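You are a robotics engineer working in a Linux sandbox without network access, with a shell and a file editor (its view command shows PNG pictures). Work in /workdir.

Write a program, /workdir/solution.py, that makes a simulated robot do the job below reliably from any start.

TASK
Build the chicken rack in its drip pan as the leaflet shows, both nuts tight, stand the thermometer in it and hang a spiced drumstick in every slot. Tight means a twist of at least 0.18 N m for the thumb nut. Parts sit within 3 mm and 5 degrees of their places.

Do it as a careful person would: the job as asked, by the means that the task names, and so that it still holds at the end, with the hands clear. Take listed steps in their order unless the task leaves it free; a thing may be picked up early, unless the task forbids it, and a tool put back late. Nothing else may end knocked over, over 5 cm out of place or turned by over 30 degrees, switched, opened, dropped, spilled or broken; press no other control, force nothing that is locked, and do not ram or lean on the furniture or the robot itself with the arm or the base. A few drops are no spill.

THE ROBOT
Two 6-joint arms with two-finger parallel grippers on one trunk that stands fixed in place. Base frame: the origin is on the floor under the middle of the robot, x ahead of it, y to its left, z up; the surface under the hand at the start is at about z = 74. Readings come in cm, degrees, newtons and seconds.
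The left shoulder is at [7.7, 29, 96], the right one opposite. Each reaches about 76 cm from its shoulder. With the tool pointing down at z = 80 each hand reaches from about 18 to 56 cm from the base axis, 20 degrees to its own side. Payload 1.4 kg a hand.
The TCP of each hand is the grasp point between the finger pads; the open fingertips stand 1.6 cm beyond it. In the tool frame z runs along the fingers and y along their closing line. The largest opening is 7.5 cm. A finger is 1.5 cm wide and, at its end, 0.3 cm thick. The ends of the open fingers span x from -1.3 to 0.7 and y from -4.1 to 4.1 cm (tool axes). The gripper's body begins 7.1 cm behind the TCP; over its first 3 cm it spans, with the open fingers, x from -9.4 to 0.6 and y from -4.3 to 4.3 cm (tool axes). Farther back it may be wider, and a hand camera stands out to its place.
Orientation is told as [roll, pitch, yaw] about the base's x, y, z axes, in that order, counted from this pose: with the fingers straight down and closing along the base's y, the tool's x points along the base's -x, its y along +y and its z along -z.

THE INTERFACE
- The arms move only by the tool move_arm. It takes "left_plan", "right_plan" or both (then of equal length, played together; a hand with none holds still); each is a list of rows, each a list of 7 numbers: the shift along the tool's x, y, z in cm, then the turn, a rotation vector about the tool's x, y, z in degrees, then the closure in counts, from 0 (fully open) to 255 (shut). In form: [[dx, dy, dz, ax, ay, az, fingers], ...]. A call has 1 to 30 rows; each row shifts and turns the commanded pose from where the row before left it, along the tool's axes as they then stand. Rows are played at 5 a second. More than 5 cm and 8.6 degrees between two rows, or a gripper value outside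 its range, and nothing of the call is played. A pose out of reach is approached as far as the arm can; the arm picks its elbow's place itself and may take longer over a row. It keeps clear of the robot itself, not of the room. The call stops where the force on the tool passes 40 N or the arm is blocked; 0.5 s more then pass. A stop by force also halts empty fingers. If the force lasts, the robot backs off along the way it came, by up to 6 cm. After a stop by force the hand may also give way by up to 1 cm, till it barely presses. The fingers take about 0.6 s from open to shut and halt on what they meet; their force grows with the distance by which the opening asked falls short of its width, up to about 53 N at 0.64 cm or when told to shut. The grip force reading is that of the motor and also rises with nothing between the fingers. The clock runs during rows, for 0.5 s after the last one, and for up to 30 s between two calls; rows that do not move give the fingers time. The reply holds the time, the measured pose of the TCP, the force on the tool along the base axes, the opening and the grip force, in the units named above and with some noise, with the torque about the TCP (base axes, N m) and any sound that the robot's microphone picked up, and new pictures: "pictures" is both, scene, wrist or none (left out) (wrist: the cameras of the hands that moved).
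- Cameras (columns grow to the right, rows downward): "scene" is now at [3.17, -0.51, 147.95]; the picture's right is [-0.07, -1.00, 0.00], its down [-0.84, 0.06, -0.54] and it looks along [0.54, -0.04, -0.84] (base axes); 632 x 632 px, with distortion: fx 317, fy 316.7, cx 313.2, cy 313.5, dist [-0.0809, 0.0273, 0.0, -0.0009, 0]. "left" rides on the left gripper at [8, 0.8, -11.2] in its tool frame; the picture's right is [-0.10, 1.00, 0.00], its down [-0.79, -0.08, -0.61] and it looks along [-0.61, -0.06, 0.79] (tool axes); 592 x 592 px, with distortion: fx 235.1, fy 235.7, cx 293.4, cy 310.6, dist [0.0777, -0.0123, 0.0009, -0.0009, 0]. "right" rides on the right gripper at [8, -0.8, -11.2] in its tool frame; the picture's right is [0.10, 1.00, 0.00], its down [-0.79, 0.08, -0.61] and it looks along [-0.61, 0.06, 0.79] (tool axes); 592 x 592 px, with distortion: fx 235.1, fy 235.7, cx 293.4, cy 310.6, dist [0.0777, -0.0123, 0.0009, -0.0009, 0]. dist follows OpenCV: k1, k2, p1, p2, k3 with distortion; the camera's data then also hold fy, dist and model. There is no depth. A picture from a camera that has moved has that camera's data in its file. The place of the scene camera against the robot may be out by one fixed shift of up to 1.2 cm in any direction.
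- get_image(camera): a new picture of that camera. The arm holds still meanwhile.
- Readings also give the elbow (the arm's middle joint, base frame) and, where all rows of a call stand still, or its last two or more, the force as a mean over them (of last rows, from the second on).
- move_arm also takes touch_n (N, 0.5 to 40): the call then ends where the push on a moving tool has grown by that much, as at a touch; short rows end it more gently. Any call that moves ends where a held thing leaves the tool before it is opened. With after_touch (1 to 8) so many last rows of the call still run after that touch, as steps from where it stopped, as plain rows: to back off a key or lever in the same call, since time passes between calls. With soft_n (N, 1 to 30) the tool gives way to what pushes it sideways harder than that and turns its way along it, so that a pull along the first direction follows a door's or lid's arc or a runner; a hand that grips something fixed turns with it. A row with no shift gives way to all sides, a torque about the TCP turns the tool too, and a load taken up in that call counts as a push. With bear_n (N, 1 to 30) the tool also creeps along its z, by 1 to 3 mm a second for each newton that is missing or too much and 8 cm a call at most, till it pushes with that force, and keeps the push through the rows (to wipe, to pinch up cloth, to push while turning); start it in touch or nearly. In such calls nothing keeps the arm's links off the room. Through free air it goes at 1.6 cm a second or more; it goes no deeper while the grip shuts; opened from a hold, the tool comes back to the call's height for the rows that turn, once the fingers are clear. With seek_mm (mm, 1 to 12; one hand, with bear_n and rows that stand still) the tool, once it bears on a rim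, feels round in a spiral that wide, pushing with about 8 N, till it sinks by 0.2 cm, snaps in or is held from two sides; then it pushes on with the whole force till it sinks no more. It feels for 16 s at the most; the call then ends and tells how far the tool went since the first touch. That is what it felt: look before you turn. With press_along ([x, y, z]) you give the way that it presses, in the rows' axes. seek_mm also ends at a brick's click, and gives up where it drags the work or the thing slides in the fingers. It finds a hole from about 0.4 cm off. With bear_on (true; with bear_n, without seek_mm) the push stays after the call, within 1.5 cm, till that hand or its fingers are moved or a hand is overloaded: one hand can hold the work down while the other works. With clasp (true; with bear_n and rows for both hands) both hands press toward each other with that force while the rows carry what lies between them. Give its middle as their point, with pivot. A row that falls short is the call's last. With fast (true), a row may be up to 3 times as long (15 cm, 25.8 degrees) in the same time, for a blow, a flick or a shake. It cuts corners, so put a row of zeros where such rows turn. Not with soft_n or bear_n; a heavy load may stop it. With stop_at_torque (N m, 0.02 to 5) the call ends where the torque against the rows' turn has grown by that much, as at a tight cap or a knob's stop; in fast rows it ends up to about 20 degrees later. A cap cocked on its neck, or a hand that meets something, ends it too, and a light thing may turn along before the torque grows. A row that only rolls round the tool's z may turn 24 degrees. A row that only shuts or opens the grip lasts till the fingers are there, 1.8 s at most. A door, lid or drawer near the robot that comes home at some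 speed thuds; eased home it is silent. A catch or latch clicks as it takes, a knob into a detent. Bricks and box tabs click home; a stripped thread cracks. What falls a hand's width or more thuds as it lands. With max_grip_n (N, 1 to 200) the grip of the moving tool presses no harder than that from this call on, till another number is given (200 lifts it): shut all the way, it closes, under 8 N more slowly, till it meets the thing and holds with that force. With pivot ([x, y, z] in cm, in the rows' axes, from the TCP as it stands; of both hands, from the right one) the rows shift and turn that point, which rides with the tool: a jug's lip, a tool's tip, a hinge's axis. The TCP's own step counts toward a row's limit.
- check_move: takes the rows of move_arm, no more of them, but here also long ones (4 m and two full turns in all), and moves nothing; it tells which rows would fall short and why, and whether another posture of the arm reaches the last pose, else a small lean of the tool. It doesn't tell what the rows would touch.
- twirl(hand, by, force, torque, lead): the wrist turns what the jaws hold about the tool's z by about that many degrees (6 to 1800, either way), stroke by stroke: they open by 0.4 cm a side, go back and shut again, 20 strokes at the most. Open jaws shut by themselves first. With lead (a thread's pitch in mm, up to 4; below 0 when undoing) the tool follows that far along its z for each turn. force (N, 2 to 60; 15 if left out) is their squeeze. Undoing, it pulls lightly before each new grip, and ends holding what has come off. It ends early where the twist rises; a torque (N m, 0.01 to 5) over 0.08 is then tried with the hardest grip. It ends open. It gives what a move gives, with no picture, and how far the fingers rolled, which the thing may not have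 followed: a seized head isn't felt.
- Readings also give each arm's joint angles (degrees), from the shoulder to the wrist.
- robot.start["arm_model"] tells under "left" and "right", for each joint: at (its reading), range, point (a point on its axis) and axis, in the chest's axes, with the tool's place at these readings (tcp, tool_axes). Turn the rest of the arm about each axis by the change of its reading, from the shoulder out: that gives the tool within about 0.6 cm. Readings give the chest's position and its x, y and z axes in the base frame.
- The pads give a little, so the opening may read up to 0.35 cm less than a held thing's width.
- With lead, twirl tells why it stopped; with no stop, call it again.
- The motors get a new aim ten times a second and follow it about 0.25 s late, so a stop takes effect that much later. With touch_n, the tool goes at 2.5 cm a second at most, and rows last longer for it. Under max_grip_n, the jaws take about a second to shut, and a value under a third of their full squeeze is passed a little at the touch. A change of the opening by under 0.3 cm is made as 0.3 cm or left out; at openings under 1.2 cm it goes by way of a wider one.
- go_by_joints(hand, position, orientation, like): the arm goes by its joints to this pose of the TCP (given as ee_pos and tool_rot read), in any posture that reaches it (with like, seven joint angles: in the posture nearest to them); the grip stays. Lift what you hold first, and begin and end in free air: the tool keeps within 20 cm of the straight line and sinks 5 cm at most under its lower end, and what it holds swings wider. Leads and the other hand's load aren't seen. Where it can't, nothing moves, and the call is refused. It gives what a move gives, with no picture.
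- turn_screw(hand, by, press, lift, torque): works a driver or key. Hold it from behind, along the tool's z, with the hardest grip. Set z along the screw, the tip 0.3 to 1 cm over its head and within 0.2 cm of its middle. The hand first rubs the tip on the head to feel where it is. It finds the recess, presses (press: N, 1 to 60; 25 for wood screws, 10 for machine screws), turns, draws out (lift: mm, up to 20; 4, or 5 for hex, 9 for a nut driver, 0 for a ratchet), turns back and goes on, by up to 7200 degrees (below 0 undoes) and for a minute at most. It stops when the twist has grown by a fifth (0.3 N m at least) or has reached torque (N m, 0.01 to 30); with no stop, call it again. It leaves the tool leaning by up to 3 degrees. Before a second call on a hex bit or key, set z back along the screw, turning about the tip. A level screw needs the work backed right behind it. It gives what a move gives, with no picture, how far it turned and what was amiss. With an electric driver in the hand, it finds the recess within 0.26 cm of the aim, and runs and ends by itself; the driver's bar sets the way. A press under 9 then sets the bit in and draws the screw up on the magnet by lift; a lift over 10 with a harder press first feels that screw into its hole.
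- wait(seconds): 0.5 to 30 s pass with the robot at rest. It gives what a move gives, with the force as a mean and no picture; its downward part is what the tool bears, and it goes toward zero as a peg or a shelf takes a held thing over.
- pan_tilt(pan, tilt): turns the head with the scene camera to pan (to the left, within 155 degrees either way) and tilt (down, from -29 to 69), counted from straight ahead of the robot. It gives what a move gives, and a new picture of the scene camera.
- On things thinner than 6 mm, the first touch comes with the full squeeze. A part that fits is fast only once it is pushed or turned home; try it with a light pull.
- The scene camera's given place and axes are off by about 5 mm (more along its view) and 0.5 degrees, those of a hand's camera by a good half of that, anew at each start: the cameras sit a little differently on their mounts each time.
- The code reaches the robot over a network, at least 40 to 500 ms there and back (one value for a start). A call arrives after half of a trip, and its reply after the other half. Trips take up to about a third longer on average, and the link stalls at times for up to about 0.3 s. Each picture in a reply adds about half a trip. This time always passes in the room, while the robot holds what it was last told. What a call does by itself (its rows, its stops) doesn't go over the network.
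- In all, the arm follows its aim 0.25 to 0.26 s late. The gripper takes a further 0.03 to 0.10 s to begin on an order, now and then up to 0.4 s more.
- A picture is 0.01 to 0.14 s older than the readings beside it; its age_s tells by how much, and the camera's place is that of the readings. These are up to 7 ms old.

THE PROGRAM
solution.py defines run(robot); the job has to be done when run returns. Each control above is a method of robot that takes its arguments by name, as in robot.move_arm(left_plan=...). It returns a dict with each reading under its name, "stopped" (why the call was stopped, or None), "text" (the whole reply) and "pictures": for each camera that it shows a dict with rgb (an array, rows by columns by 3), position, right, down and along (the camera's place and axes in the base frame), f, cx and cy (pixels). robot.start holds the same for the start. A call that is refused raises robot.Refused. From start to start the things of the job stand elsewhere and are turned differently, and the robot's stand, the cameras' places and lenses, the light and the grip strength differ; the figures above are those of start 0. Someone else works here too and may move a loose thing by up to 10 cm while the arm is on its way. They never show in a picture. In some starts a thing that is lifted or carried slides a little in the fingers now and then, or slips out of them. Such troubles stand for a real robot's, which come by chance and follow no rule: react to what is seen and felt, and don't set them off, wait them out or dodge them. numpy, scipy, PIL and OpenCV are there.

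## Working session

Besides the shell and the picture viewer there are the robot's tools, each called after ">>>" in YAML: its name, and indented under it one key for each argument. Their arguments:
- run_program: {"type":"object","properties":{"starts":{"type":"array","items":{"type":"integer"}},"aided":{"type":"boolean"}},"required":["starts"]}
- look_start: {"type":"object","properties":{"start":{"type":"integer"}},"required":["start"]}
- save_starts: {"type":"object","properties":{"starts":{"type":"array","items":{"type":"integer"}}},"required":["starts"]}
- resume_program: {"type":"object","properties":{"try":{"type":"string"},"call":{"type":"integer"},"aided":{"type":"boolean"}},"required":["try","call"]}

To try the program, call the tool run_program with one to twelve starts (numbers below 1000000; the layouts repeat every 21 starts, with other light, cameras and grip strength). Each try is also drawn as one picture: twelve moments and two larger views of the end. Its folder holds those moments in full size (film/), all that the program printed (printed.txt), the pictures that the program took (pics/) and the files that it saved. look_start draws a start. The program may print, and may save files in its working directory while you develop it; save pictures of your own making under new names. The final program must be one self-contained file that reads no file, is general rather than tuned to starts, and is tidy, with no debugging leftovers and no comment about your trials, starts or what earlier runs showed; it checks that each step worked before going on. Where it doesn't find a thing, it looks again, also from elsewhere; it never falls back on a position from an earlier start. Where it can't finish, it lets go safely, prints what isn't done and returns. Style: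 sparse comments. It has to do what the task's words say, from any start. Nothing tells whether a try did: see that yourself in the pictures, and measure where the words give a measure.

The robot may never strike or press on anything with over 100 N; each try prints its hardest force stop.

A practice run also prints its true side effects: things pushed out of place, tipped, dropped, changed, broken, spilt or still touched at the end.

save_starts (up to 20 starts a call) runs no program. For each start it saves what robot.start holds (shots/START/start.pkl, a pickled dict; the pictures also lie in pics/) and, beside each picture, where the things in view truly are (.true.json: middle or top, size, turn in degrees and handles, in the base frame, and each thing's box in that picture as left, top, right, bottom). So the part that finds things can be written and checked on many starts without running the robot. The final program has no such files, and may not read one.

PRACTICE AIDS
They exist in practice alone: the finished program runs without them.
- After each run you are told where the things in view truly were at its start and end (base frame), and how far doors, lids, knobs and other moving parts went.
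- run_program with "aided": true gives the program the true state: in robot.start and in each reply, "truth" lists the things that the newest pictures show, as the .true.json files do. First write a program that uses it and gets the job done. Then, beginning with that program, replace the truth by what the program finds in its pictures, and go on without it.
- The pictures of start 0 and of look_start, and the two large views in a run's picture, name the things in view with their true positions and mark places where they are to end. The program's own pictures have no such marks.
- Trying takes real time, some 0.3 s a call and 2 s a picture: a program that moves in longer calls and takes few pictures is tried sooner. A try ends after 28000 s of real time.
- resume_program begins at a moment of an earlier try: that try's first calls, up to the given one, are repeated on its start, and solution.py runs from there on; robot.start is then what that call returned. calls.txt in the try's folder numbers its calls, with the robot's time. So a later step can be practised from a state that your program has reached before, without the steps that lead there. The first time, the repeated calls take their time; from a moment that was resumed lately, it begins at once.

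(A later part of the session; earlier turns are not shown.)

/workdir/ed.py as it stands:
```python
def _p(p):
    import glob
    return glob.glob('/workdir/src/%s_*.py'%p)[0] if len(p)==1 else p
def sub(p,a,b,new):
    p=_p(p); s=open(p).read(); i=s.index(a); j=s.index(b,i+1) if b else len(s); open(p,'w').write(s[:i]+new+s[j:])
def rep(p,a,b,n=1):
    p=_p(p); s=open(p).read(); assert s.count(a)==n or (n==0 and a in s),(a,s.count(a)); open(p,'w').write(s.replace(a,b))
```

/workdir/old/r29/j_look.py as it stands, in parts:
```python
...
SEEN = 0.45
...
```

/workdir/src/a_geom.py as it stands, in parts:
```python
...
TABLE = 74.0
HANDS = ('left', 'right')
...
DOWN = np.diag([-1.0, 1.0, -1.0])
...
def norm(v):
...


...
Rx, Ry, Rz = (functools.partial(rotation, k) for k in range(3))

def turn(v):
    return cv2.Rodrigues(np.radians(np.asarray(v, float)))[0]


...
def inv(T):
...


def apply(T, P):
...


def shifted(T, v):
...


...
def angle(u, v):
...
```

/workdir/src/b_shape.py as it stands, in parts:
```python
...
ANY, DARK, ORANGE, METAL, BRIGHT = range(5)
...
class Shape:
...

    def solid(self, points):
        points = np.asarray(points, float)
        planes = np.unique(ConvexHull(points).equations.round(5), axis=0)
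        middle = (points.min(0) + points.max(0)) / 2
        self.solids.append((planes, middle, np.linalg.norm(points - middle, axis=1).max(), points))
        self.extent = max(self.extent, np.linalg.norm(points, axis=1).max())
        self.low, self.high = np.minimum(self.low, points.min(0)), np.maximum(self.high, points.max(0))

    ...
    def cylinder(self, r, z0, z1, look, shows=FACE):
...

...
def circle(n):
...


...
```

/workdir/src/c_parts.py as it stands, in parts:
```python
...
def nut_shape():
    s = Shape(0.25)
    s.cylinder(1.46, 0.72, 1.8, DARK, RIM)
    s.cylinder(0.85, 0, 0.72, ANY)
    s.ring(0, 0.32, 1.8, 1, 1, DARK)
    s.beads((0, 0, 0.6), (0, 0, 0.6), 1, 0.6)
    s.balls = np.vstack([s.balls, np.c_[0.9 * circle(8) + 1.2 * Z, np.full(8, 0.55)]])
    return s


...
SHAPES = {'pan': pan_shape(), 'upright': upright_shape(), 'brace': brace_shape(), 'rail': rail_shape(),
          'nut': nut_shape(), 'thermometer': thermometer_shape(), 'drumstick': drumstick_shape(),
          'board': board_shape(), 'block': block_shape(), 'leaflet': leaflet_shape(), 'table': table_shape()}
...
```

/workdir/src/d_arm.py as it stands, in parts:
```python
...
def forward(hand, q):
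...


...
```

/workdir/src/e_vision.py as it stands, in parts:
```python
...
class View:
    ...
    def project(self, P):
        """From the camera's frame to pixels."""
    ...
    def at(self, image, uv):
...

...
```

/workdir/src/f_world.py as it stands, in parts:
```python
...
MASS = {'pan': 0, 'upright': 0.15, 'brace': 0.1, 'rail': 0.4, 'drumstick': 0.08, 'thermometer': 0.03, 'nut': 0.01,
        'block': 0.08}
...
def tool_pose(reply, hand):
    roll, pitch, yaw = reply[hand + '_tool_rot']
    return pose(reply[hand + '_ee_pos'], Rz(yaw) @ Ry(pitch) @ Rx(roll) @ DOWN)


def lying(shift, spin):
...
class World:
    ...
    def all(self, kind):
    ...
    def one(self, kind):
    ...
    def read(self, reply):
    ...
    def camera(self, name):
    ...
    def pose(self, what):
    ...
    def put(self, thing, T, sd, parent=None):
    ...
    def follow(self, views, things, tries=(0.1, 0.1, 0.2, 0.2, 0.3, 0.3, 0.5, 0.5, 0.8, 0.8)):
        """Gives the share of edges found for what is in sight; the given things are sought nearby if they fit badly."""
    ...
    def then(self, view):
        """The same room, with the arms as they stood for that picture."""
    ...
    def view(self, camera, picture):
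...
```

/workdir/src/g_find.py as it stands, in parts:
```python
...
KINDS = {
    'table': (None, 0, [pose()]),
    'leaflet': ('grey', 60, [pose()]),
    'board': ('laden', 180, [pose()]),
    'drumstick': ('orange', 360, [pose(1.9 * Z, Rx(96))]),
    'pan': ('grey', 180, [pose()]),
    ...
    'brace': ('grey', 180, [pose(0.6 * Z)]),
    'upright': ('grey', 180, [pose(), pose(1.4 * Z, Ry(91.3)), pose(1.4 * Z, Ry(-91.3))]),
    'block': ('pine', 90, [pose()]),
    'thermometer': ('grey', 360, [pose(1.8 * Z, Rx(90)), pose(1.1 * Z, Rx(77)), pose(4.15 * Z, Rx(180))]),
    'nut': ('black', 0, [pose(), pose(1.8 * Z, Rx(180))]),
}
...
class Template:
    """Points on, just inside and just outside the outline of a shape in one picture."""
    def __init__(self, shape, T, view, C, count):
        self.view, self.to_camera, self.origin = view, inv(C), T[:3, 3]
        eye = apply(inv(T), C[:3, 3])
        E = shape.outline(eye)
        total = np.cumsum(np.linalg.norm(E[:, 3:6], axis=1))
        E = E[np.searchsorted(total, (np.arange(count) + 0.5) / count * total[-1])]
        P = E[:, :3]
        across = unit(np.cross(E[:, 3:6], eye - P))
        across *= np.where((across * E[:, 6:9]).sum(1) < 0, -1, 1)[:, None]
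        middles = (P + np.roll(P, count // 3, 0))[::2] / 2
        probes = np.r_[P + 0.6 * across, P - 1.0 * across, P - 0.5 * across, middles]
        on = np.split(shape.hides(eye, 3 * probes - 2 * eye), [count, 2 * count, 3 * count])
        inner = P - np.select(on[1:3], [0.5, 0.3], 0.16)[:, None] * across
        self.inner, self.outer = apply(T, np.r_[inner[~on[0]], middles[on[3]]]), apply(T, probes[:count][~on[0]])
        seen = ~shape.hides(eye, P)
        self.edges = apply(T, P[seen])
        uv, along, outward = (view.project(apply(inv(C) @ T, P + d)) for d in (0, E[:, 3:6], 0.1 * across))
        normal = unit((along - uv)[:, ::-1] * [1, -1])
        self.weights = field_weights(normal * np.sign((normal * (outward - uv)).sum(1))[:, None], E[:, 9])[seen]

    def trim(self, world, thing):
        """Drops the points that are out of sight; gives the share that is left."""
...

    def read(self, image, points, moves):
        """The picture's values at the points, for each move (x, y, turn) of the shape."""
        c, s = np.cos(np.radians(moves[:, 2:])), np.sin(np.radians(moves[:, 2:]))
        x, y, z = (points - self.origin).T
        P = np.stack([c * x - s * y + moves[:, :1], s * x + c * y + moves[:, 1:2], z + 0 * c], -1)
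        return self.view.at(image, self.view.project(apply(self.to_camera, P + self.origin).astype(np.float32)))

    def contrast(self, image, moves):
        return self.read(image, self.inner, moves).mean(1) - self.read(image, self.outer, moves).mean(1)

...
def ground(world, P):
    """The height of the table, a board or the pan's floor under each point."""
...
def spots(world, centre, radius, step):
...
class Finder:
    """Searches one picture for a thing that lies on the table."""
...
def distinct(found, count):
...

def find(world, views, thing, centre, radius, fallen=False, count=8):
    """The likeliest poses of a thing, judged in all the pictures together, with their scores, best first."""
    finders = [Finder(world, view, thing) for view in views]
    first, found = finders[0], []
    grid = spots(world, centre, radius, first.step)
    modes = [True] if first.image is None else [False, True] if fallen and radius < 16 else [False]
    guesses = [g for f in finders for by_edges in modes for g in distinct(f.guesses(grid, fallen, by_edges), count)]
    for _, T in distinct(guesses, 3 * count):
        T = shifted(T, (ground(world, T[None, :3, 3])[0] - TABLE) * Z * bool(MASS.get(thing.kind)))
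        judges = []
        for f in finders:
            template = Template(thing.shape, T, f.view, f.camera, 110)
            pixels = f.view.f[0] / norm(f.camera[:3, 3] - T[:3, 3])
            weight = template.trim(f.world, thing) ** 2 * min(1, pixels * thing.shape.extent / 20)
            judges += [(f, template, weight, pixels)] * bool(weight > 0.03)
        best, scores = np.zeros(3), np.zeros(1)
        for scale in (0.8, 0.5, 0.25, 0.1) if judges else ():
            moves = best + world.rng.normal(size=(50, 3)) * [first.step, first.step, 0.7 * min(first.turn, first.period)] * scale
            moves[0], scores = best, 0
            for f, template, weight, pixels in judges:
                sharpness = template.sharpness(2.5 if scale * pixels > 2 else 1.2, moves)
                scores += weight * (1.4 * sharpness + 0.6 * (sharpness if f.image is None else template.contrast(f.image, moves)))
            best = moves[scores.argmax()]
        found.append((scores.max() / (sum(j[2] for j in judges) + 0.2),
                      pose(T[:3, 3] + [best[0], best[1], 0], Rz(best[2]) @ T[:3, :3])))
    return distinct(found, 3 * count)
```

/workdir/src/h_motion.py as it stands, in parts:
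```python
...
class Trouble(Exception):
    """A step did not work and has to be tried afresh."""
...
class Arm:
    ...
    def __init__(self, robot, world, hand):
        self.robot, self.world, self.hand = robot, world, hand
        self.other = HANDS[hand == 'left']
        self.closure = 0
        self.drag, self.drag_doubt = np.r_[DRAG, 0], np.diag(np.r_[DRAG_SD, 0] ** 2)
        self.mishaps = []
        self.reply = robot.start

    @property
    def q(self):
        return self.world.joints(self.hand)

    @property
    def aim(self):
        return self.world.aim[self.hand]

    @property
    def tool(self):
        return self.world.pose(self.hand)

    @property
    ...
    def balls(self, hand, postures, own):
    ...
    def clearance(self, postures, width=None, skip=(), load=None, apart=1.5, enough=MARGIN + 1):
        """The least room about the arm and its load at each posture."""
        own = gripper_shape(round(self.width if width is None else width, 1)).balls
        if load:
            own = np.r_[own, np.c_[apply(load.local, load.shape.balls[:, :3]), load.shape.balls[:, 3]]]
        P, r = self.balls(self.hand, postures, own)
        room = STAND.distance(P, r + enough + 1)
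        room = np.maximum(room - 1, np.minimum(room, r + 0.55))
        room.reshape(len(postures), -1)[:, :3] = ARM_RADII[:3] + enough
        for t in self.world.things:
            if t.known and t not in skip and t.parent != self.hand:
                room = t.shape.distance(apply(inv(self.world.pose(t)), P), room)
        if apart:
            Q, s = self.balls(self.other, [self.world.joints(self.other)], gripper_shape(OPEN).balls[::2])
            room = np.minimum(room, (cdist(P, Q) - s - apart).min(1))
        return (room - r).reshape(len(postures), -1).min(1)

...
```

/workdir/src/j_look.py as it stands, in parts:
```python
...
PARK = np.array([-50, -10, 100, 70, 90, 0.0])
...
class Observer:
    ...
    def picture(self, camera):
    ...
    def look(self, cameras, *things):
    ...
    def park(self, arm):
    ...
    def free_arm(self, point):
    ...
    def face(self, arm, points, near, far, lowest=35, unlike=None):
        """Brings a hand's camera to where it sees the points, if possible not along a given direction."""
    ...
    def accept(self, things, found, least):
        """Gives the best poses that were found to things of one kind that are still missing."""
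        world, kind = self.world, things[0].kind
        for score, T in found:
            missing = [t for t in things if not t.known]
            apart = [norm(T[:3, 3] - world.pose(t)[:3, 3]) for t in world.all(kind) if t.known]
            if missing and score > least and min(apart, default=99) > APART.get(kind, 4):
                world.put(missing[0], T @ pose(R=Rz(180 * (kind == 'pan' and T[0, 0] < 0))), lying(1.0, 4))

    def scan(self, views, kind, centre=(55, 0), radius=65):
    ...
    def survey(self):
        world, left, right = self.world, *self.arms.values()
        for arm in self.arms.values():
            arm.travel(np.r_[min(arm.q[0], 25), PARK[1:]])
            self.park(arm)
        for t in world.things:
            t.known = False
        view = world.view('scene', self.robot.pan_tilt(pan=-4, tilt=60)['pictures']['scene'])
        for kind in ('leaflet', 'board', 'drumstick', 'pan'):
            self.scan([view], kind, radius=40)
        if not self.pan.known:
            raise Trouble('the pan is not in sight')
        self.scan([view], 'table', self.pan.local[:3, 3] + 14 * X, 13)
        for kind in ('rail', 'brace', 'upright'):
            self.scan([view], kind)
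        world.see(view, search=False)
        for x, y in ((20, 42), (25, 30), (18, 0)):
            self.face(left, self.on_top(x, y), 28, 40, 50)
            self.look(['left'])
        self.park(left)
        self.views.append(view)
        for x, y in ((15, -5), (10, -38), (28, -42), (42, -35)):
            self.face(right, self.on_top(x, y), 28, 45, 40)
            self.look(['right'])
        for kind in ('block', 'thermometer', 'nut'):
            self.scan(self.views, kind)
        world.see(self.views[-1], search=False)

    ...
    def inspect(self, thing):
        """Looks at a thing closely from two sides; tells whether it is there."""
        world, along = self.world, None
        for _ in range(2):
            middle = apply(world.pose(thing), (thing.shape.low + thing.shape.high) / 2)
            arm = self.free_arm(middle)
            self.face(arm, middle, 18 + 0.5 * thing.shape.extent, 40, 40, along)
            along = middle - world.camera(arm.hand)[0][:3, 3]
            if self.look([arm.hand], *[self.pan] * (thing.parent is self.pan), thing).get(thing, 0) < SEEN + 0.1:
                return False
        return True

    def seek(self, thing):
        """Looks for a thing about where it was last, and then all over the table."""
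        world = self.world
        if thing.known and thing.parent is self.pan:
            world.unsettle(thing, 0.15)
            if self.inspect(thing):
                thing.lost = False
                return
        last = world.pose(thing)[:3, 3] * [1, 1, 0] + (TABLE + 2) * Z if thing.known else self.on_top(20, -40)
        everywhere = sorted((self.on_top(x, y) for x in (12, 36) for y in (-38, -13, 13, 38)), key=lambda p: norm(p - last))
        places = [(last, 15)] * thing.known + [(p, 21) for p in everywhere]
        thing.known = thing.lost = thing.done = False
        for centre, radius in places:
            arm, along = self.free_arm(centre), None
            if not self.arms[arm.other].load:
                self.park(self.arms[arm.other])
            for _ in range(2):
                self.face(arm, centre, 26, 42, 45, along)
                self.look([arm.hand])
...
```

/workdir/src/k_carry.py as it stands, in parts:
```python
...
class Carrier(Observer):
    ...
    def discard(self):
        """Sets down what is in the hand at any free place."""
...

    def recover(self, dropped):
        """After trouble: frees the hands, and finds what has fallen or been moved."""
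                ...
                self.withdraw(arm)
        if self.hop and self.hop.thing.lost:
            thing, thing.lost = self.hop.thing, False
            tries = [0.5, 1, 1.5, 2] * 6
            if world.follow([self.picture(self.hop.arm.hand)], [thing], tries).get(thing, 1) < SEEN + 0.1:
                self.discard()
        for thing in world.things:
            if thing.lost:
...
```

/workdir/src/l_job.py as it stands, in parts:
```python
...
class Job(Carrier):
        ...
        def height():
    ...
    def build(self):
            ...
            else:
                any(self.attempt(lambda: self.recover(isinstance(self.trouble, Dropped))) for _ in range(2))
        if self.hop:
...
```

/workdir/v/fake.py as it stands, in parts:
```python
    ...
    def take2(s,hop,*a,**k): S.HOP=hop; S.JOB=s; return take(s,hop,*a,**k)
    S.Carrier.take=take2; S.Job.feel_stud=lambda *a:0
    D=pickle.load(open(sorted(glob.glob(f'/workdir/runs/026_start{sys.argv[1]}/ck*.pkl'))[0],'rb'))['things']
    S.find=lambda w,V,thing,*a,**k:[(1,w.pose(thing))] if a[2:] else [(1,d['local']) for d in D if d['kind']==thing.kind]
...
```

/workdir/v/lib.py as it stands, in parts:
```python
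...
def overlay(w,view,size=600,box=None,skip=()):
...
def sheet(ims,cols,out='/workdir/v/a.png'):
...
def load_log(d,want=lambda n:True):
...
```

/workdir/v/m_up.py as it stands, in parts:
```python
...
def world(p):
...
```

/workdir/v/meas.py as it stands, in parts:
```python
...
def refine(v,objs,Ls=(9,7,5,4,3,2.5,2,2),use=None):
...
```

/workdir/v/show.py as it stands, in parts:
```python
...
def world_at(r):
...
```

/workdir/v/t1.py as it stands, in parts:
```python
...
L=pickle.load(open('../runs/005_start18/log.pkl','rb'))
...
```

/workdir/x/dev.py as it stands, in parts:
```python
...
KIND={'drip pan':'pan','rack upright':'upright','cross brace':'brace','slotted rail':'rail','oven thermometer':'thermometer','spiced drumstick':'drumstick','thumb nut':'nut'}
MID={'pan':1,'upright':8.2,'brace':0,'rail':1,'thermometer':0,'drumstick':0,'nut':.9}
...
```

```bash
cd /workdir && python - <<'EOF'
exec(open('ed.py').read())
rep('v/fake.py',"    S.Carrier.take=take2\n","    S.Carrier.take=take2; S.Job.feel_stud=lambda *a:0\n")
EOF
timeout 560 python v/fake.py 9; grep -E "STEP|PLAN|DETOUR|TROUBLE|END|Error|File" /tmp/fake/dbg.txt | cut -c1-175 | sed -n 15,44p
```

```text
open: 0
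639 5208 40.287527084350586
 503 DETOUR thermometer 2s right w 0.34 1.9 at [ 73. -48.  76.] q [-12.  78.  46.  -0.  92. -44.] to [ 38. -41.  76.] q [-35.  33. 123.  17.  43. -65.] cost 2.9 1.0 10.1
 523 PLAN thermometer 1s right w 3.6 5.2 at [ 43. -36.  77.] q [ -0.  58.  74.  63. 101. -36.] to [46. -6. 92.] q [ 23.  13. 136. -39.  66.  -8.] cost 0.9 1.5 2.4
 557 STEP putting back the block 1030 1012
 557 PLAN block 0s right w 5.0 6.6 at [ 43. -49.  79.] q [-24.  27. 128. -14. 100.  13.] to [ 65. -46.  79.] q [-18.  63.  60.  19.  79. -14.] cost 0.5 0.6 1.2
 579 STEP drumstick 1 1069 1038
 579 PLAN drumstick 1s right w 2.25 3.9 at [ 40. -31.  77.] q [-16.  38. 111.  35.  74.  75.] to [ 55. -10.  91.] q [ 15.  29. 125. -53.  64.  -5.] cost 1.0 1.2 2.2
 602 STEP drumstick 2 1105 1038
 602 PLAN drumstick 1s right w 2.25 3.9 at [ 47. -31.  77.] q [-16.  52.  86.  48.  67.  74.] to [ 50. -10.  91.] q [ 13.  21. 126. -34.  53. -14.] cost 1.1 1.2 2.2
 625 STEP drumstick 3 1143 1038
 625 PLAN drumstick 1s right w 2.25 3.9 at [ 54. -31.  77.] q [-14.  68.  55.  62.  67.  76.] to [ 46. -10.  91.] q [ 12.  17. 130. -29.  40. -23.] cost 1.1 1.4 2.5
 648 STEP drumstick 4 1181 1038
 648 DETOUR drumstick 1s right w 1.25 2.9 at [ 61. -29.  77.] q [  1.  63.  56.  48.  74. -87.] to [ 54. -28.  77.] q [  2.  52.  76.  37.  83. -26.] cost 1.2 0.8 6.3
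 667 PLAN drumstick 1s right w 2.25 3.9 at [ 52. -29.  77.] q [ -6.  37. 122. -21.  65. -25.] to [ 42. -10.  91.] q [ 8. 34. 96. 54. 42. 85.] cost 1.1 1.3 2.4
 689 STEP drumstick 5 1246 1038
 689 DETOUR drumstick 1s right w 1.25 2.9 at [ 68. -29.  77.] q [-1. 72. 42. 43. 99. 93.] to [ 55. -29.  77.] q [-1. 61. 60. 61. 98. 96.] cost 3.3 0.7 8.5
 708 PLAN drumstick 1s right w 2.25 3.9 at [ 55. -32.  77.] q [-19.  74.  52.  64.  51.  75.] to [ 37. -10.  91.] q [ 16.  10. 120.  27.  38. -61.] cost 1.2 1.1 2.3
 730 STEP drumstick 6 1306 1038
 730 PLAN drumstick 2s left w 2.25 3.9 at [42. 19. 77.] q [  3.  37. 112.  30.  74.  93.] to [55. -2. 91.] q [ 22.  42. 101. -38.  46. -10.] cost 1.0 1.2 2.2
 752 STEP drumstick 7 1313 1347
 752 PLAN drumstick 2s left w 2.25 3.9 at [56. 19. 77.] q [ 2. 64. 59. 56. 74. 92.] to [51. -2. 91.] q [ 24.  35. 114. -45.  48.  -9.] cost 1.0 1.2 2.2
 774 STEP drumstick 8 1313 1385
 774 PLAN drumstick 1s left w 2.25 3.9 at [49. 19. 77.] q [-0. 51. 89. 40. 66. 90.] to [46. -2. 91.] q [ 25.  29. 112. -22.  40. -23.] cost 1.1 1.2 2.2
 797 STEP drumstick 9 1313 1424
 797 DETOUR drumstick 3s left w 2.25 3.9 at [62. 19. 77.] q [ 7. 71. 43. 55. 92. 98.] to [45. 18. 77.] q [11. 46. 91. 44. 90. 63.] cost 2.9 0.9 6.4
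 817 PLAN drumstick 1s left w 2.25 3.9 at [45. 19. 77.] q [ 4. 60. 72. 62. 70. 53.] to [42. -2. 91.] q [ 28.  22. 124. -28.  42. -21.] cost 1.1 1.2 2.2
 839 STEP drumstick 10 1313 1487
 839 DETOUR drumstick 2s left w 1.25 5.8 at [69. 17. 77.] q [  7.  71.  51.  15.  66. -24.] to [54. 13. 77.] q [ 20.  43. 110. -21.  91.   1.] cost 2.7 0.9 8.0
 858 PLAN drumstick 1s left w 2.25 3.9 at [52. 13. 77.] q [ 20.  40. 116. -25.  91.   1.] to [37. -2. 91.] q [25. 39. 88. 53. 42. 91.] cost 1.1 1.3 2.4
 881 END [] sim 1313 wall 40.24986433982849
```

```bash
cd /workdir; grep -n -E "find |TROUBLE" runs/027_start14/dbg.txt | sed -n 12,30p | cut -c1-170; for f in runs/0{27,29,30}_start*/dbg.txt; do awk -v f=$f '$2=="find" && $1>30 {n++; if(n<=2) print f,$0}' $f; done | cut -c6-130
```

```text
27:  39 TROUBLE no free way for the left arm ['fit_upright2117', 'bring1948', 'travel1437', 'route1370']
29:  40 TROUBLE no free way for the left arm ['fit_upright2117', 'bring1948', 'travel1437', 'route1370']
31:  41 TROUBLE no free way for the left arm ['fit_upright2117', 'bring1948', 'travel1437', 'route1370']
34:  45 TROUBLE stopped in row 8 (left hand): the held thing left the tool; the commanded pose is now the measured one ['fit_upright2117', 'bring1948', 'travel1441', 'fol
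37:  59 find upright 4s 0.20(45,-15) 0.19(65,1) 0.16(55,-8) 0.14(50,11)
40:  65 find upright 3s 0.13(71,-18) 0.11(74,-23) 0.07(63,-15) 0.06(67,-12)
43:  72 find upright 3s 0.16(49,11) 0.14(52,25) 0.12(46,24) 0.11(48,5)
46:  81 find upright 2s 0.29(19,-0) 0.14(35,-28) 0.13(22,-33) 0.12(28,-10)
49:  89 find upright 2s 0.31(18,27) 0.12(46,14) 0.09(41,26) 0.08(38,29)
52:  96 find upright 2s 0.12(66,-24) 0.11(63,-55) 0.09(37,-43) 0.09(56,-55)
55: 103 find upright 3s 0.24(56,50) 0.18(62,50) 0.17(51,50) 0.16(40,50)
58: 111 find upright 2s 0.10(20,-35) 0.08(19,-48) 0.08(18,-44) 0.07(22,-56)
61: 118 find upright 2s 0.21(19,44) 0.14(18,35) 0.14(19,40) 0.12(24,42)
62: 118 TROUBLE the upright cannot be found ['recover1986', 'seek1769']
027_start14/dbg.txt   59 find upright 4s 0.20(45,-15) 0.19(65,1) 0.16(55,-8) 0.14(50,11)
027_start14/dbg.txt   65 find upright 3s 0.13(71,-18) 0.11(74,-23) 0.07(63,-15) 0.06(67,-12)
027_start16/dbg.txt  153 find rail 3s 0.87(43,41) 0.59(38,40) 0.56(48,42)
027_start17/dbg.txt  252 find rail 3s 0.86(53,35) 0.58(48,36) 0.56(57,33)
027_start19/dbg.txt  328 find nut 1s 0.20(32,-5) 0.17(25,-11) 0.16(27,-5) 0.16(32,8)
027_start19/dbg.txt  333 find nut 1s 0.34(28,-19) 0.32(35,-18) 0.28(42,-17) 0.27(48,-17)
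029_start1/dbg.txt  414 find nut 1s 0.31(62,-12) 0.27(63,1) 0.24(59,-5) 0.17(48,0)
029_start1/dbg.txt  423 find nut 1s 0.24(59,-12) 0.22(46,-23) 0.21(59,-7) 0.20(50,-1)
029_start11/dbg.txt  516 find nut 1s 0.27(56,-2) 0.24(63,4) 0.23(56,-10) 0.21(51,-2)
029_start11/dbg.txt  523 find nut 1s 0.31(61,-14) 0.28(54,-15) 0.26(56,-1) 0.23(56,-6)
029_start14/dbg.txt  456 find nut 1s 0.34(55,-8) 0.22(56,6) 0.19(47,5) 0.18(52,-0)
029_start14/dbg.txt  469 find nut 1s 0.44(36,5) 0.25(56,5) 0.23(40,9) 0.23(35,14)
029_start19/dbg.txt  508 find nut 1s 0.29(53,-7) 0.26(39,-4) 0.24(49,-3) 0.23(44,-3)
029_start19/dbg.txt  519 find nut 1s 0.29(51,5) 0.24(52,12) 0.22(40,7) 0.19(46,4)
029_start2/dbg.txt   72 find upright 3s 0.37(36,-51) 0.27(36,-46) 0.24(31,-43) 0.12(18,-41)
029_start2/dbg.txt  535 find pan 2s 0.62(39,-5) 0.46(45,-5) 0.45(35,-5)
029_start4/dbg.txt  644 find thermometer 3s 0.77(62,-49) 0.25(62,-53) 0.24(57,-50)
029_start4/dbg.txt  977 find drumstick 2s 0.19(30,4) 0.17(34,4) 0.16(38,22) 0.04(35,-0)
029_start5/dbg.txt  178 find brace 3s 0.20(44,50) 0.17(63,30) 0.13(62,38)
029_start5/dbg.txt  184 find brace 1s 0.27(54,24) 0.24(50,24) 0.18(50,49)
030_start13/dbg.txt  875 find drumstick 3s 0.20(45,8) 0.20(50,9) 0.16(54,7) 0.15(67,23)
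030_start13/dbg.txt  881 find drumstick 1s 
030_start15/dbg.txt  569 find thermometer 3s 0.60(42,-46) 0.33(42,-39) 0.23(43,-43)
030_start25/dbg.txt  140 find brace 2s 1.05(37,40) 0.92(29,40) 0.92(41,40)
030_start25/dbg.txt  199 find rail 3s 0.87(31,32) 0.65(26,32) 0.58(35,32)
030_start31/dbg.txt  562 find thermometer 3s 0.68(72,-37) 0.33(76,-41) 0.25(74,-40)
030_start31/dbg.txt  577 find thermometer 3s 0.73(72,-37) 0.28(73,-43) 0.14(74,-39)
030_start6/dbg.txt  403 find nut 1s 0.62(66,-0) 0.30(55,7) 0.26(48,6) 0.22(52,1)
```

```bash
cd /workdir && cat > v/t45.py <<'EOF'
# at_find(run,n) -> w, last 3 views, truths
exec(open('/workdir/v/show.py').read().split("if __name__")[0])
def at_find(run,n):
    R=[];TR=[]
    for name,kw,r in load_log(run,lambda k:n-12<=k<=n):
        for c,p in (r.get('pictures') or {}).items():
            if name!='start' and n-12<=p['n']<=n: R.append(r)
    R=R[-3:]; w,b=world_at(R[1]); a=world_at(R[0])[1]; (c,p),=R[2]['pictures'].items(); s=View(c,p); s.readings=b.readings
    for h in HANDS: w.P[:]=0
    return w,[a,b,s],[t for r in R for t in r.get('truth') or []]
CASES=[('027_start14',59,'upright'),('029_start5',178,'brace'),('029_start4',977,'drumstick'),('030_start13',875,'drumstick'),('029_start2',72,'upright'),('030_start31',562,'thermometer'),('030_start15',569,'thermometer'),('030_start6',403,'nut'),('029_start1',414,'nut'),('029_start11',516,'nut'),('029_start14',456,'nut'),('029_start19',508,'nut'),('027_start19',328,'nut')]
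def lost(w,TR,kind):
    known=[apply(w.pose(t),MID[kind]*Z) for t in w.all(kind) if t.known]; out={}
    for t in TR:
        if KIND.get(t['name'])==kind and min([norm(k-t['centre']) for k in known],default=9)>1.5: out[tuple(t['centre'])]=t
    return list(out.values())
if __name__=='__main__':
    ims=[]
    for run,n,kind in CASES:
        w,V,TR=at_find(run,n); L=lost(w,TR,kind); print(run,n,kind,w.pose(w.one('pan'))[:2,3],[(t['centre'],t.get('yaw'),t.get('tilt')) for t in L])
        if L and len(ims)<16:
            for v in V[:2]:
                p=w.then(v); P=apply(inv(p.camera(v.camera)[0]),L[0]['centre']); ims.append(overlay(p,v,350,(*v.project(P),min(250,max(50,SHAPES[kind].extent*300/P[2])))))
    sheet(ims,4)
EOF
v/py v/t45.py
```

```text
027_start14 59 upright [42.55 -1.21] [([46.2, 7.8, 80.2], -95.0, 85)]
029_start5 178 brace [48.51 -3.25] [([49.0, -3.3, 76.9], -89.0, 52)]
029_start4 977 drumstick [35.45 -5.48] [([20.0, 14.9, 76.5], 179.0, 96), ([22.4, -25.7, 76.5], -2.0, 96)]
030_start13 875 drumstick [44.3  -3.45] [([65.4, -23.9, 76.5], 2.0, 96)]
029_start2 72 upright [38.32 -5.41] [([36.4, -46.1, 82.2], -78.0, 0), ([36.8, -50.9, 82.2], -58.0, 0)]
030_start31 562 thermometer [44.23 -1.49] [([71.6, -37.5, 75.1], 177.0, 77)]
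030_start15 569 thermometer [45.61 -3.5 ] [([41.2, -45.7, 75.8], -7.0, 90)]
030_start6 403 nut [43.08 -1.13] [([66.7, -1.1, 74.9], 130.0, 180)]
029_start1 414 nut [49.21 -5.46] []
029_start11 516 nut [46.6  -4.02] []
029_start14 456 nut [42.54 -1.2 ] []
029_start19 508 nut [38.24 -2.8 ] []
027_start19 328 nut [38.31 -2.79] []
```

View /workdir/v/a.png

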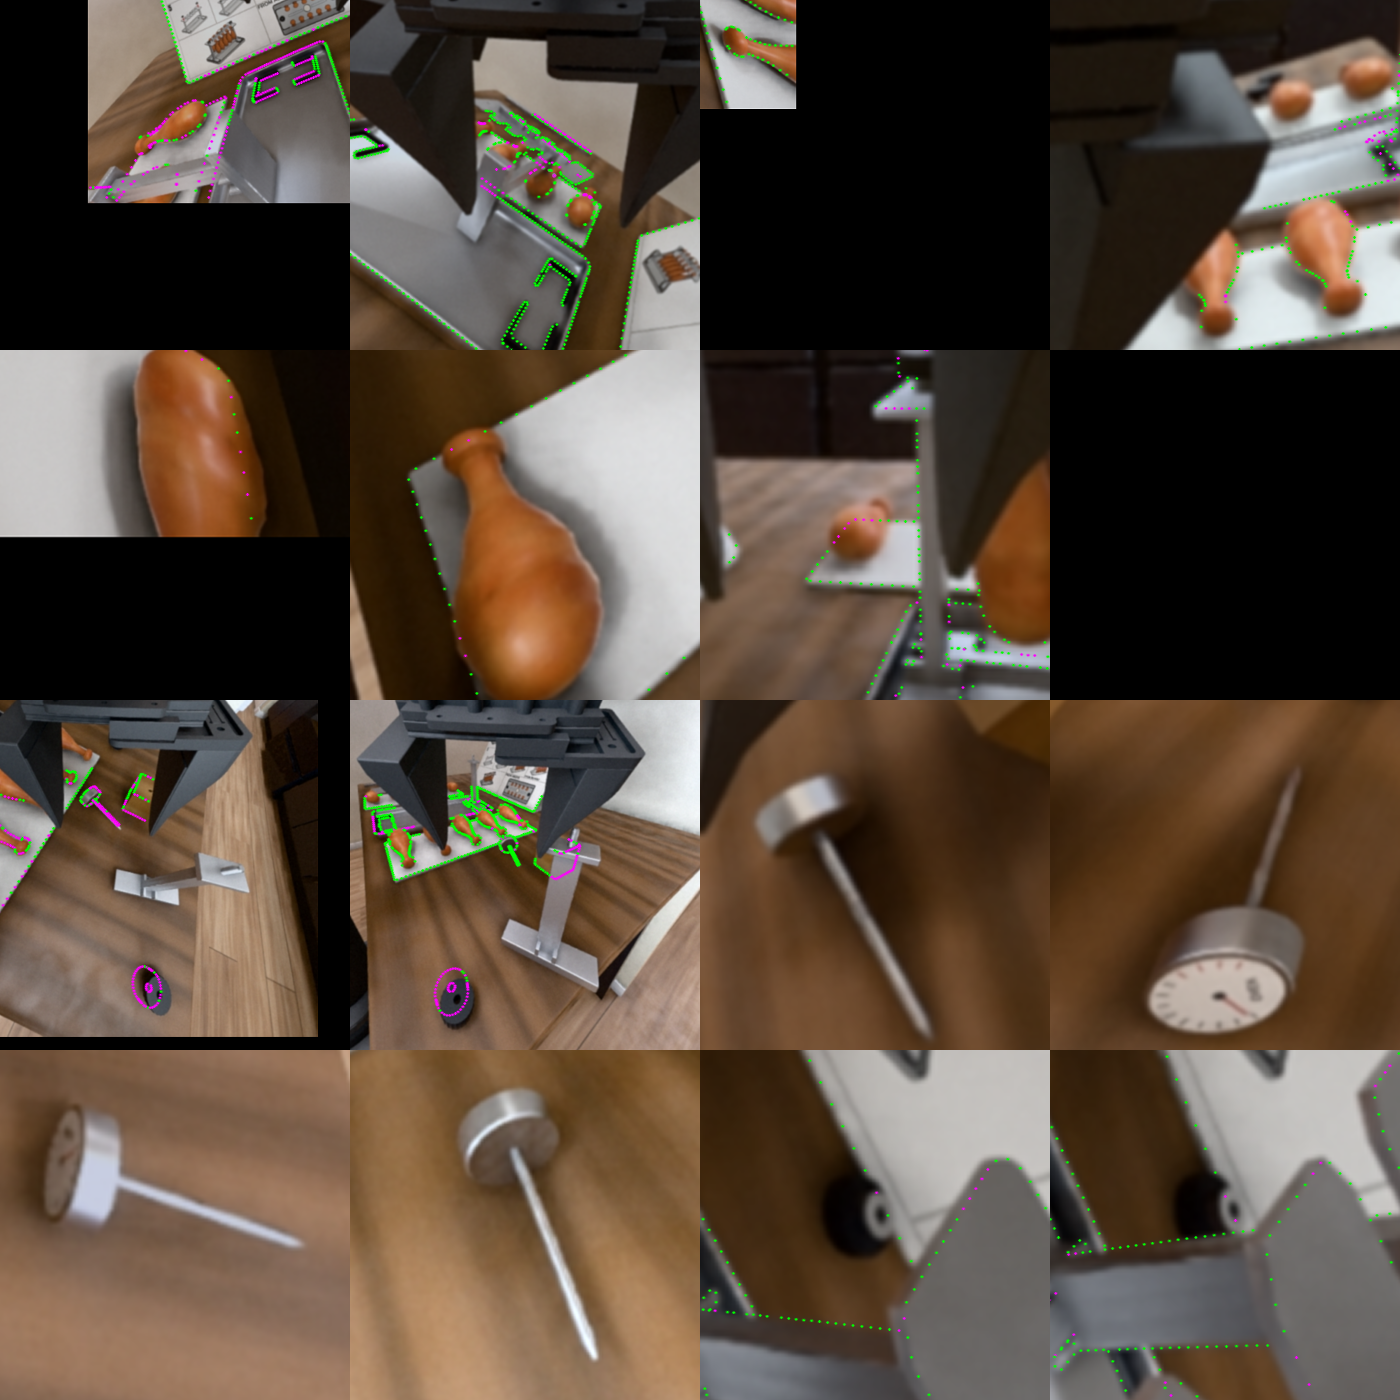

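```bash
cd /workdir && python - <<'EOF'
exec(open('ed.py').read())
rep('g',"self.view, self.to_camera, self.origin = view, inv(C), T[:3, 3]","self.view, self.to_camera, self.middle = view, inv(C), apply(T, shape.middle)")
sub('g',"    def read(self, image, points, moves):","    def contrast(",'''    def read(self, image, points, moves):
        """The picture's values at the points, for each shift of the shape, or each shift and turn about its middle."""
        if moves.shape[1] > 3:
            points = (points - self.middle) @ rolled(*moves[:, 3:].T).transpose(0, 2, 1) + self.middle
        return self.view.at(image, self.view.project(apply(self.to_camera, points + moves[:, None, :3]).astype(np.float32)))

''')
sub('g',"def find(world, views",None,'''def refine(finders, T, spread, rng):
    """The pose near T that fits all the pictures best, with its score."""
    thing, judges = finders[0].thing, []
    for f in finders:
        template = Template(thing.shape, T, f.view, f.camera, 110)
        pixels = f.view.f[0] / norm(f.camera[:3, 3] - T[:3, 3])
        weight = template.trim(f.world, thing) ** 2 * min(1, pixels * thing.shape.extent / 20)
        judges += [(f, template, weight, pixels)] * bool(weight > 0.03)
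    best, scores, n = np.zeros((1, 6)), np.zeros(1), 7 * np.count_nonzero(spread) ** 2
    for scale in (0.8, 0.5, 0.25, 0.1) if judges else ():
        moves, scores = np.r_[best, rng.choice(best, n) + rng.normal(size=(n, 6)) * spread * scale], 0
        for f, template, weight, pixels in judges:
            sharpness = template.sharpness(2.5 if scale * pixels > 2 else 1.2, moves)
            scores += weight * (1.4 * sharpness + 0.6 * (sharpness if f.image is None else template.contrast(f.image, moves)))
        best = moves[np.argsort(-scores)[:1 + n // 64]]
    middle = apply(T, thing.shape.middle)
    return (scores.max() / (sum(judge[2] for judge in judges) + 0.2),
            pose(middle + best[0, :3], rolled(*best[0, 3:])) @ pose(-middle) @ T)


def find(world, views, thing, centre, radius, fallen=False, count=8):
    """The likeliest poses of a thing with their scores, best first; a fallen thing may lean on something."""
    finders = [Finder(world, view, thing) for view in views]
    first, found = finders[0], []
    grid = spots(world, centre, radius, first.step)
    modes = [True] if first.image is None else [False, True] if fallen and radius < 16 else [False]
    guesses = [g for f in finders for by_edges in modes for g in distinct(f.guesses(grid, fallen, by_edges), count)]
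    for _, T in distinct(guesses, 3 * count):
        T = shifted(T, (ground(world, T[None, :3, 3])[0] - TABLE) * Z * bool(MASS.get(thing.kind)))
        score, T = refine(finders, T, np.r_[first.step, first.step, 0, 0, 0, 0.7 * min(first.turn, first.period)], world.rng)
        found.append((score, T))
        for size in (2, 1, 0.5) if fallen else ():
            score, T = refine(finders, T, size * np.repeat([0.8, 6 + first.turn / 3], 3), world.rng)
            sunk = TABLE - (apply(T, thing.shape.balls[:, :3])[:, 2] - thing.shape.balls[:, 3]).min()
            found.append((score - 0.07 - 0.15 * max(sunk - 0.3, 0), T))
    return distinct(found, 3 * count)
''')
rep('g',"[pose(), pose(1.4 * Z, Ry(91.3)), pose(1.4 * Z, Ry(-91.3))]),","[pose()] + [T for a in (1, -1) for T in (pose(1.4 * Z, Ry(91.3 * a)), pose(5.1 * Z, Rx(102 * a)))]),")
rep('g',"[pose(), pose(1.8 * Z, Rx(180))]),","[pose(), pose(1.8 * Z, Rx(180))] + [pose(1.46 * Z, Rz(a) @ Rx(90)) for a in range(0, 360, 45)]),")
rep('a',"def turn(v):","""def rolled(roll, pitch, yaw):
    return Rz(yaw) @ Ry(pitch) @ Rx(roll)


def turn(v):""")
rep('f',"""    roll, pitch, yaw = reply[hand + '_tool_rot']
    return pose(reply[hand + '_ee_pos'], Rz(yaw) @ Ry(pitch) @ Rx(roll) @ DOWN)""","""    return pose(reply[hand + '_ee_pos'], rolled(*reply[hand + '_tool_rot']) @ DOWN)""")
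rep('b',"""    def solid(self, points):""","""    @property
    def middle(self):
        return (self.low + self.high) / 2

    def solid(self, points):""")
rep('j',"(thing.shape.low + thing.shape.high) / 2","thing.shape.middle")
EOF
cat > v/t46.py <<'EOF'
exec(open('/workdir/v/t45.py').read().split("if __name__=='__main__':\n")[0])
ims=[]
for i in map(int,sys.argv[1:]):
    run,n,kind=CASES[i]; w,V,TR=at_find(run,n); L=lost(w,TR,kind)[-1]; t=next(t for t in w.all(kind) if not t.known); t0=time.time()
    F=find(w,V,t,np.array(L['centre'])+[3,-4,0],15,True)
    print(run,kind,L['centre'],L['tilt'],'%.0fs'%(time.time()-t0),*['%.2f %s t%.0f'%(s,(apply(T,MID[kind]*Z)-L['centre']).round(1),angle(T[:3,2],Z)) for s,T in F[:4]],sep=' | ')
    t.known,t.parent,t.local=True,None,F[0][1]
    for v in V:
        p=w.then(v); P=apply(inv(p.camera(v.camera)[0]),L['centre']); ims.append(overlay(p,v,330,(*v.project(P),min(250,max(50,SHAPES[kind].extent*300/P[2]))),[a for a in w.things if a is not t]))
sheet(ims[:12],3)
EOF
v/py v/t46.py 0 4 5 7 6
```

```text
027_start14 | upright | [46.2, 7.8, 80.2] | 85 | 9s | 0.20 [-8.1 10.1 -5. ] t91 | 0.20 [-8.1 10.2 -5. ] t91 | 0.14 [ 9.  -1.9 -5. ] t91 | 0.14 [-4.8  2.9 -4.2] t91
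029_start2 | upright | [36.8, -50.9, 82.2] | 0 | 8s | 0.36 [-0.6  0.1  0. ] t0 | 0.30 [ 5.2  3.7 -7. ] t91 | 0.29 [0.3 0.5 0. ] t0 | 0.29 [ 9.3  7.  -4.8] t102
030_start31 | thermometer | [71.6, -37.5, 75.1] | 77 | 7s | 0.78 [0.8 0.8 0.3] t73 | 0.74 [ 1.   0.7 -0.1] t70 | 0.56 [-0.1 -1.   3.6] t143 | 0.55 [-0.2 -0.9  3.6] t141
030_start6 | nut | [66.7, -1.1, 74.9] | 180 | 2s | 0.65 [-1.1  0.9  0. ] t0 | 0.62 [-1.6  1.   0.6] t90 | 0.61 [-1.   0.8  0.6] t90 | 0.60 [-0.4  0.7 -0. ] t180
030_start15 | thermometer | [41.2, -45.7, 75.8] | 90 | 7s | 0.78 [ 0.6 -0.4  0. ] t90 | 0.68 [ 0.4 -0.6  0.5] t92 | 0.44 [-0.4  1.1  3.2] t140 | 0.43 [ 0.3 -2.2  0. ] t90
```

View /workdir/v/a.png

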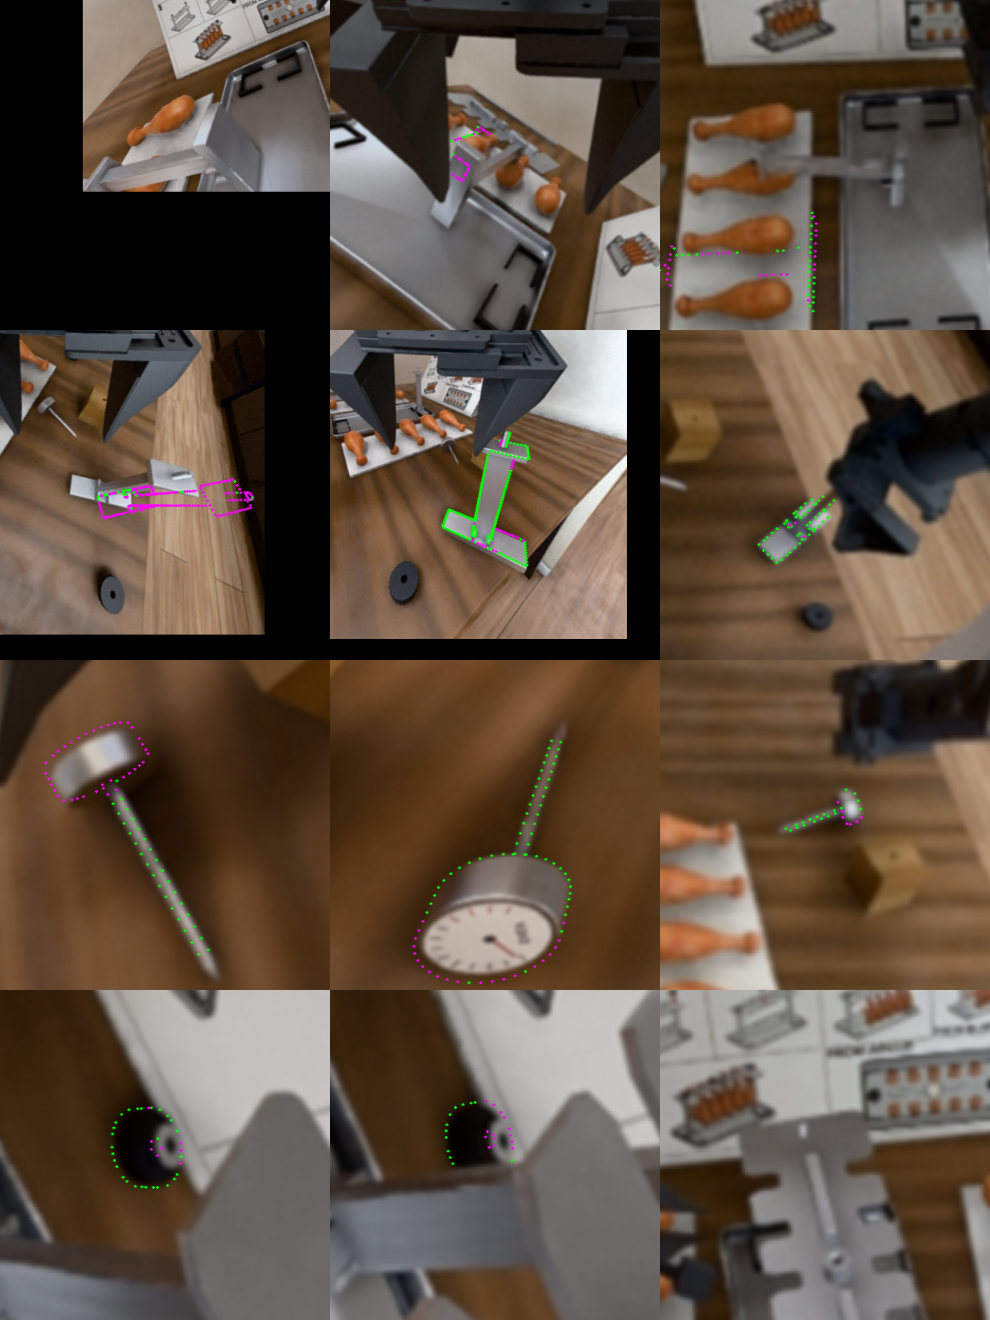

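```bash
cd /workdir && python - <<'EOF'
exec(open('ed.py').read())
rep('h',"""        room = np.maximum(room - 1, np.minimum(room, r + 0.55))
""","""        room = np.minimum(np.maximum(room - 1, np.minimum(room, r + 0.55)), P[:, 2] - self.floor)
""")
rep('h',"""        self.closure = 0
        self.drag,""","""        self.closure = self.floor = 0
        self.drag,""")
rep('j',"""                world.put(missing[0], T @ pose(R=Rz(180 * (kind == 'pan' and T[0, 0] < 0))), lying(1.0, 4))
""","""                flat = min(angle(T[2, :3], rest[2, :3]) for rest in KINDS[kind][2]) < 0.1
                T = T @ pose(R=Rz(180 * (kind == 'pan' and T[0, 0] < 0)))
                world.put(missing[0], T, lying(1.0, 4) if flat else np.repeat([0.7, 5], 3))
""")
sub('j',"        thing.known = thing.lost = thing.done = False\n",None,'''        for arm in self.arms.values():
            if not arm.load:
                self.park(arm)
        thing.known = thing.lost = thing.done = False
        for centre, radius in places:
            views = self.overlook(centre, thing.shape.high[2])
            for guess in find(world, views, thing, centre, radius, True)[:3]:
                self.accept([thing], [guess], 0.22 if centre is last else 0.3)
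                if thing.known and self.inspect(thing):
                    return
                thing.known = False
        raise Trouble('the %s cannot be found' % thing.kind)
''')
rep('j',"""    def seek(self, thing):""",'''    def overlook(self, centre, height):
        """Pictures of a part of the table from several sides, with the hand kept above a given height."""
        arm, along = self.free_arm(centre), None
        if not self.arms[arm.other].load:
            self.park(self.arms[arm.other])
        if arm.tool[2, 3] < TABLE + height + 5:
            self.park(arm)
        try:
            arm.floor = TABLE + height - 1
            for _ in range(3):
                self.face(arm, centre + np.r_[9 * circle(7), 3 * circle(3)], 26, 42, 45, along)
                self.look([arm.hand])
                along = centre - self.world.camera(arm.hand)[0][:3, 3]
            self.park(arm)
        finally:
            arm.floor = 0
        self.look(['scene'])
        return list(self.views)[-4:]

    def seek(self, thing):''')
# regrip after repeated failure
rep('k',"""        if self.hop and self.hop.thing.lost:
            thing, thing.lost = self.hop.thing, False
            tries = [0.5, 1, 1.5, 2] * 6
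            if world.follow([self.picture(self.hop.arm.hand)], [thing], tries).get(thing, 1) < SEEN + 0.1:
                self.discard()
""","""        if self.hop and self.hop.thing.lost:
            thing, thing.lost = self.hop.thing, False
            afresh |= world.follow([self.picture(self.hop.arm.hand)], [thing], [0.5, 1, 1.5, 2] * 6).get(thing, 1) < SEEN + 0.1
        if self.hop and afresh:
            self.discard()
""")
rep('k',"def recover(self, dropped):","def recover(self, dropped, afresh):")
rep('l',"self.recover(isinstance(self.trouble, Dropped)))","self.recover(isinstance(self.trouble, Dropped), self.retrying % 2))")
rep('c',"s.cylinder(0.85, 0, 0.72, ANY)\n","s.cylinder(0.85, 0, 0.72, ANY)\n")
EOF
sed -n '/def seek/,$p' src/j_look.py; python - <<'EOF'
exec(open('/workdir/v/lib.py').read())
print(forward('right',PARK))
EOF
```

```text
    def seek(self, thing):
        """Looks for a thing about where it was last, and then all over the table."""
        world = self.world
        if thing.known and thing.parent is self.pan:
            world.unsettle(thing, 0.15)
            if self.inspect(thing):
                thing.lost = False
                return
        last = world.pose(thing)[:3, 3] * [1, 1, 0] + (TABLE + 2) * Z if thing.known else self.on_top(20, -40)
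        everywhere = sorted((self.on_top(x, y) for x in (12, 36) for y in (-38, -13, 13, 38)), key=lambda p: norm(p - last))
        places = [(last, 15)] * thing.known + [(p, 21) for p in everywhere]
        for arm in self.arms.values():
            if not arm.load:
                self.park(arm)
        thing.known = thing.lost = thing.done = False
        for centre, radius in places:
            views = self.overlook(centre, thing.shape.high[2])
            for guess in find(world, views, thing, centre, radius, True)[:3]:
                self.accept([thing], [guess], 0.22 if centre is last else 0.3)
                if thing.known and self.inspect(thing):
                    return
                thing.known = False
        raise Trouble('the %s cannot be found' % thing.kind)
[[ -0.6    0.77   0.22  22.71]
 [  0.72   0.64  -0.26 -49.92]
 [ -0.34   0.    -0.94 103.9 ]
 [  0.     0.     0.     1.  ]]
```

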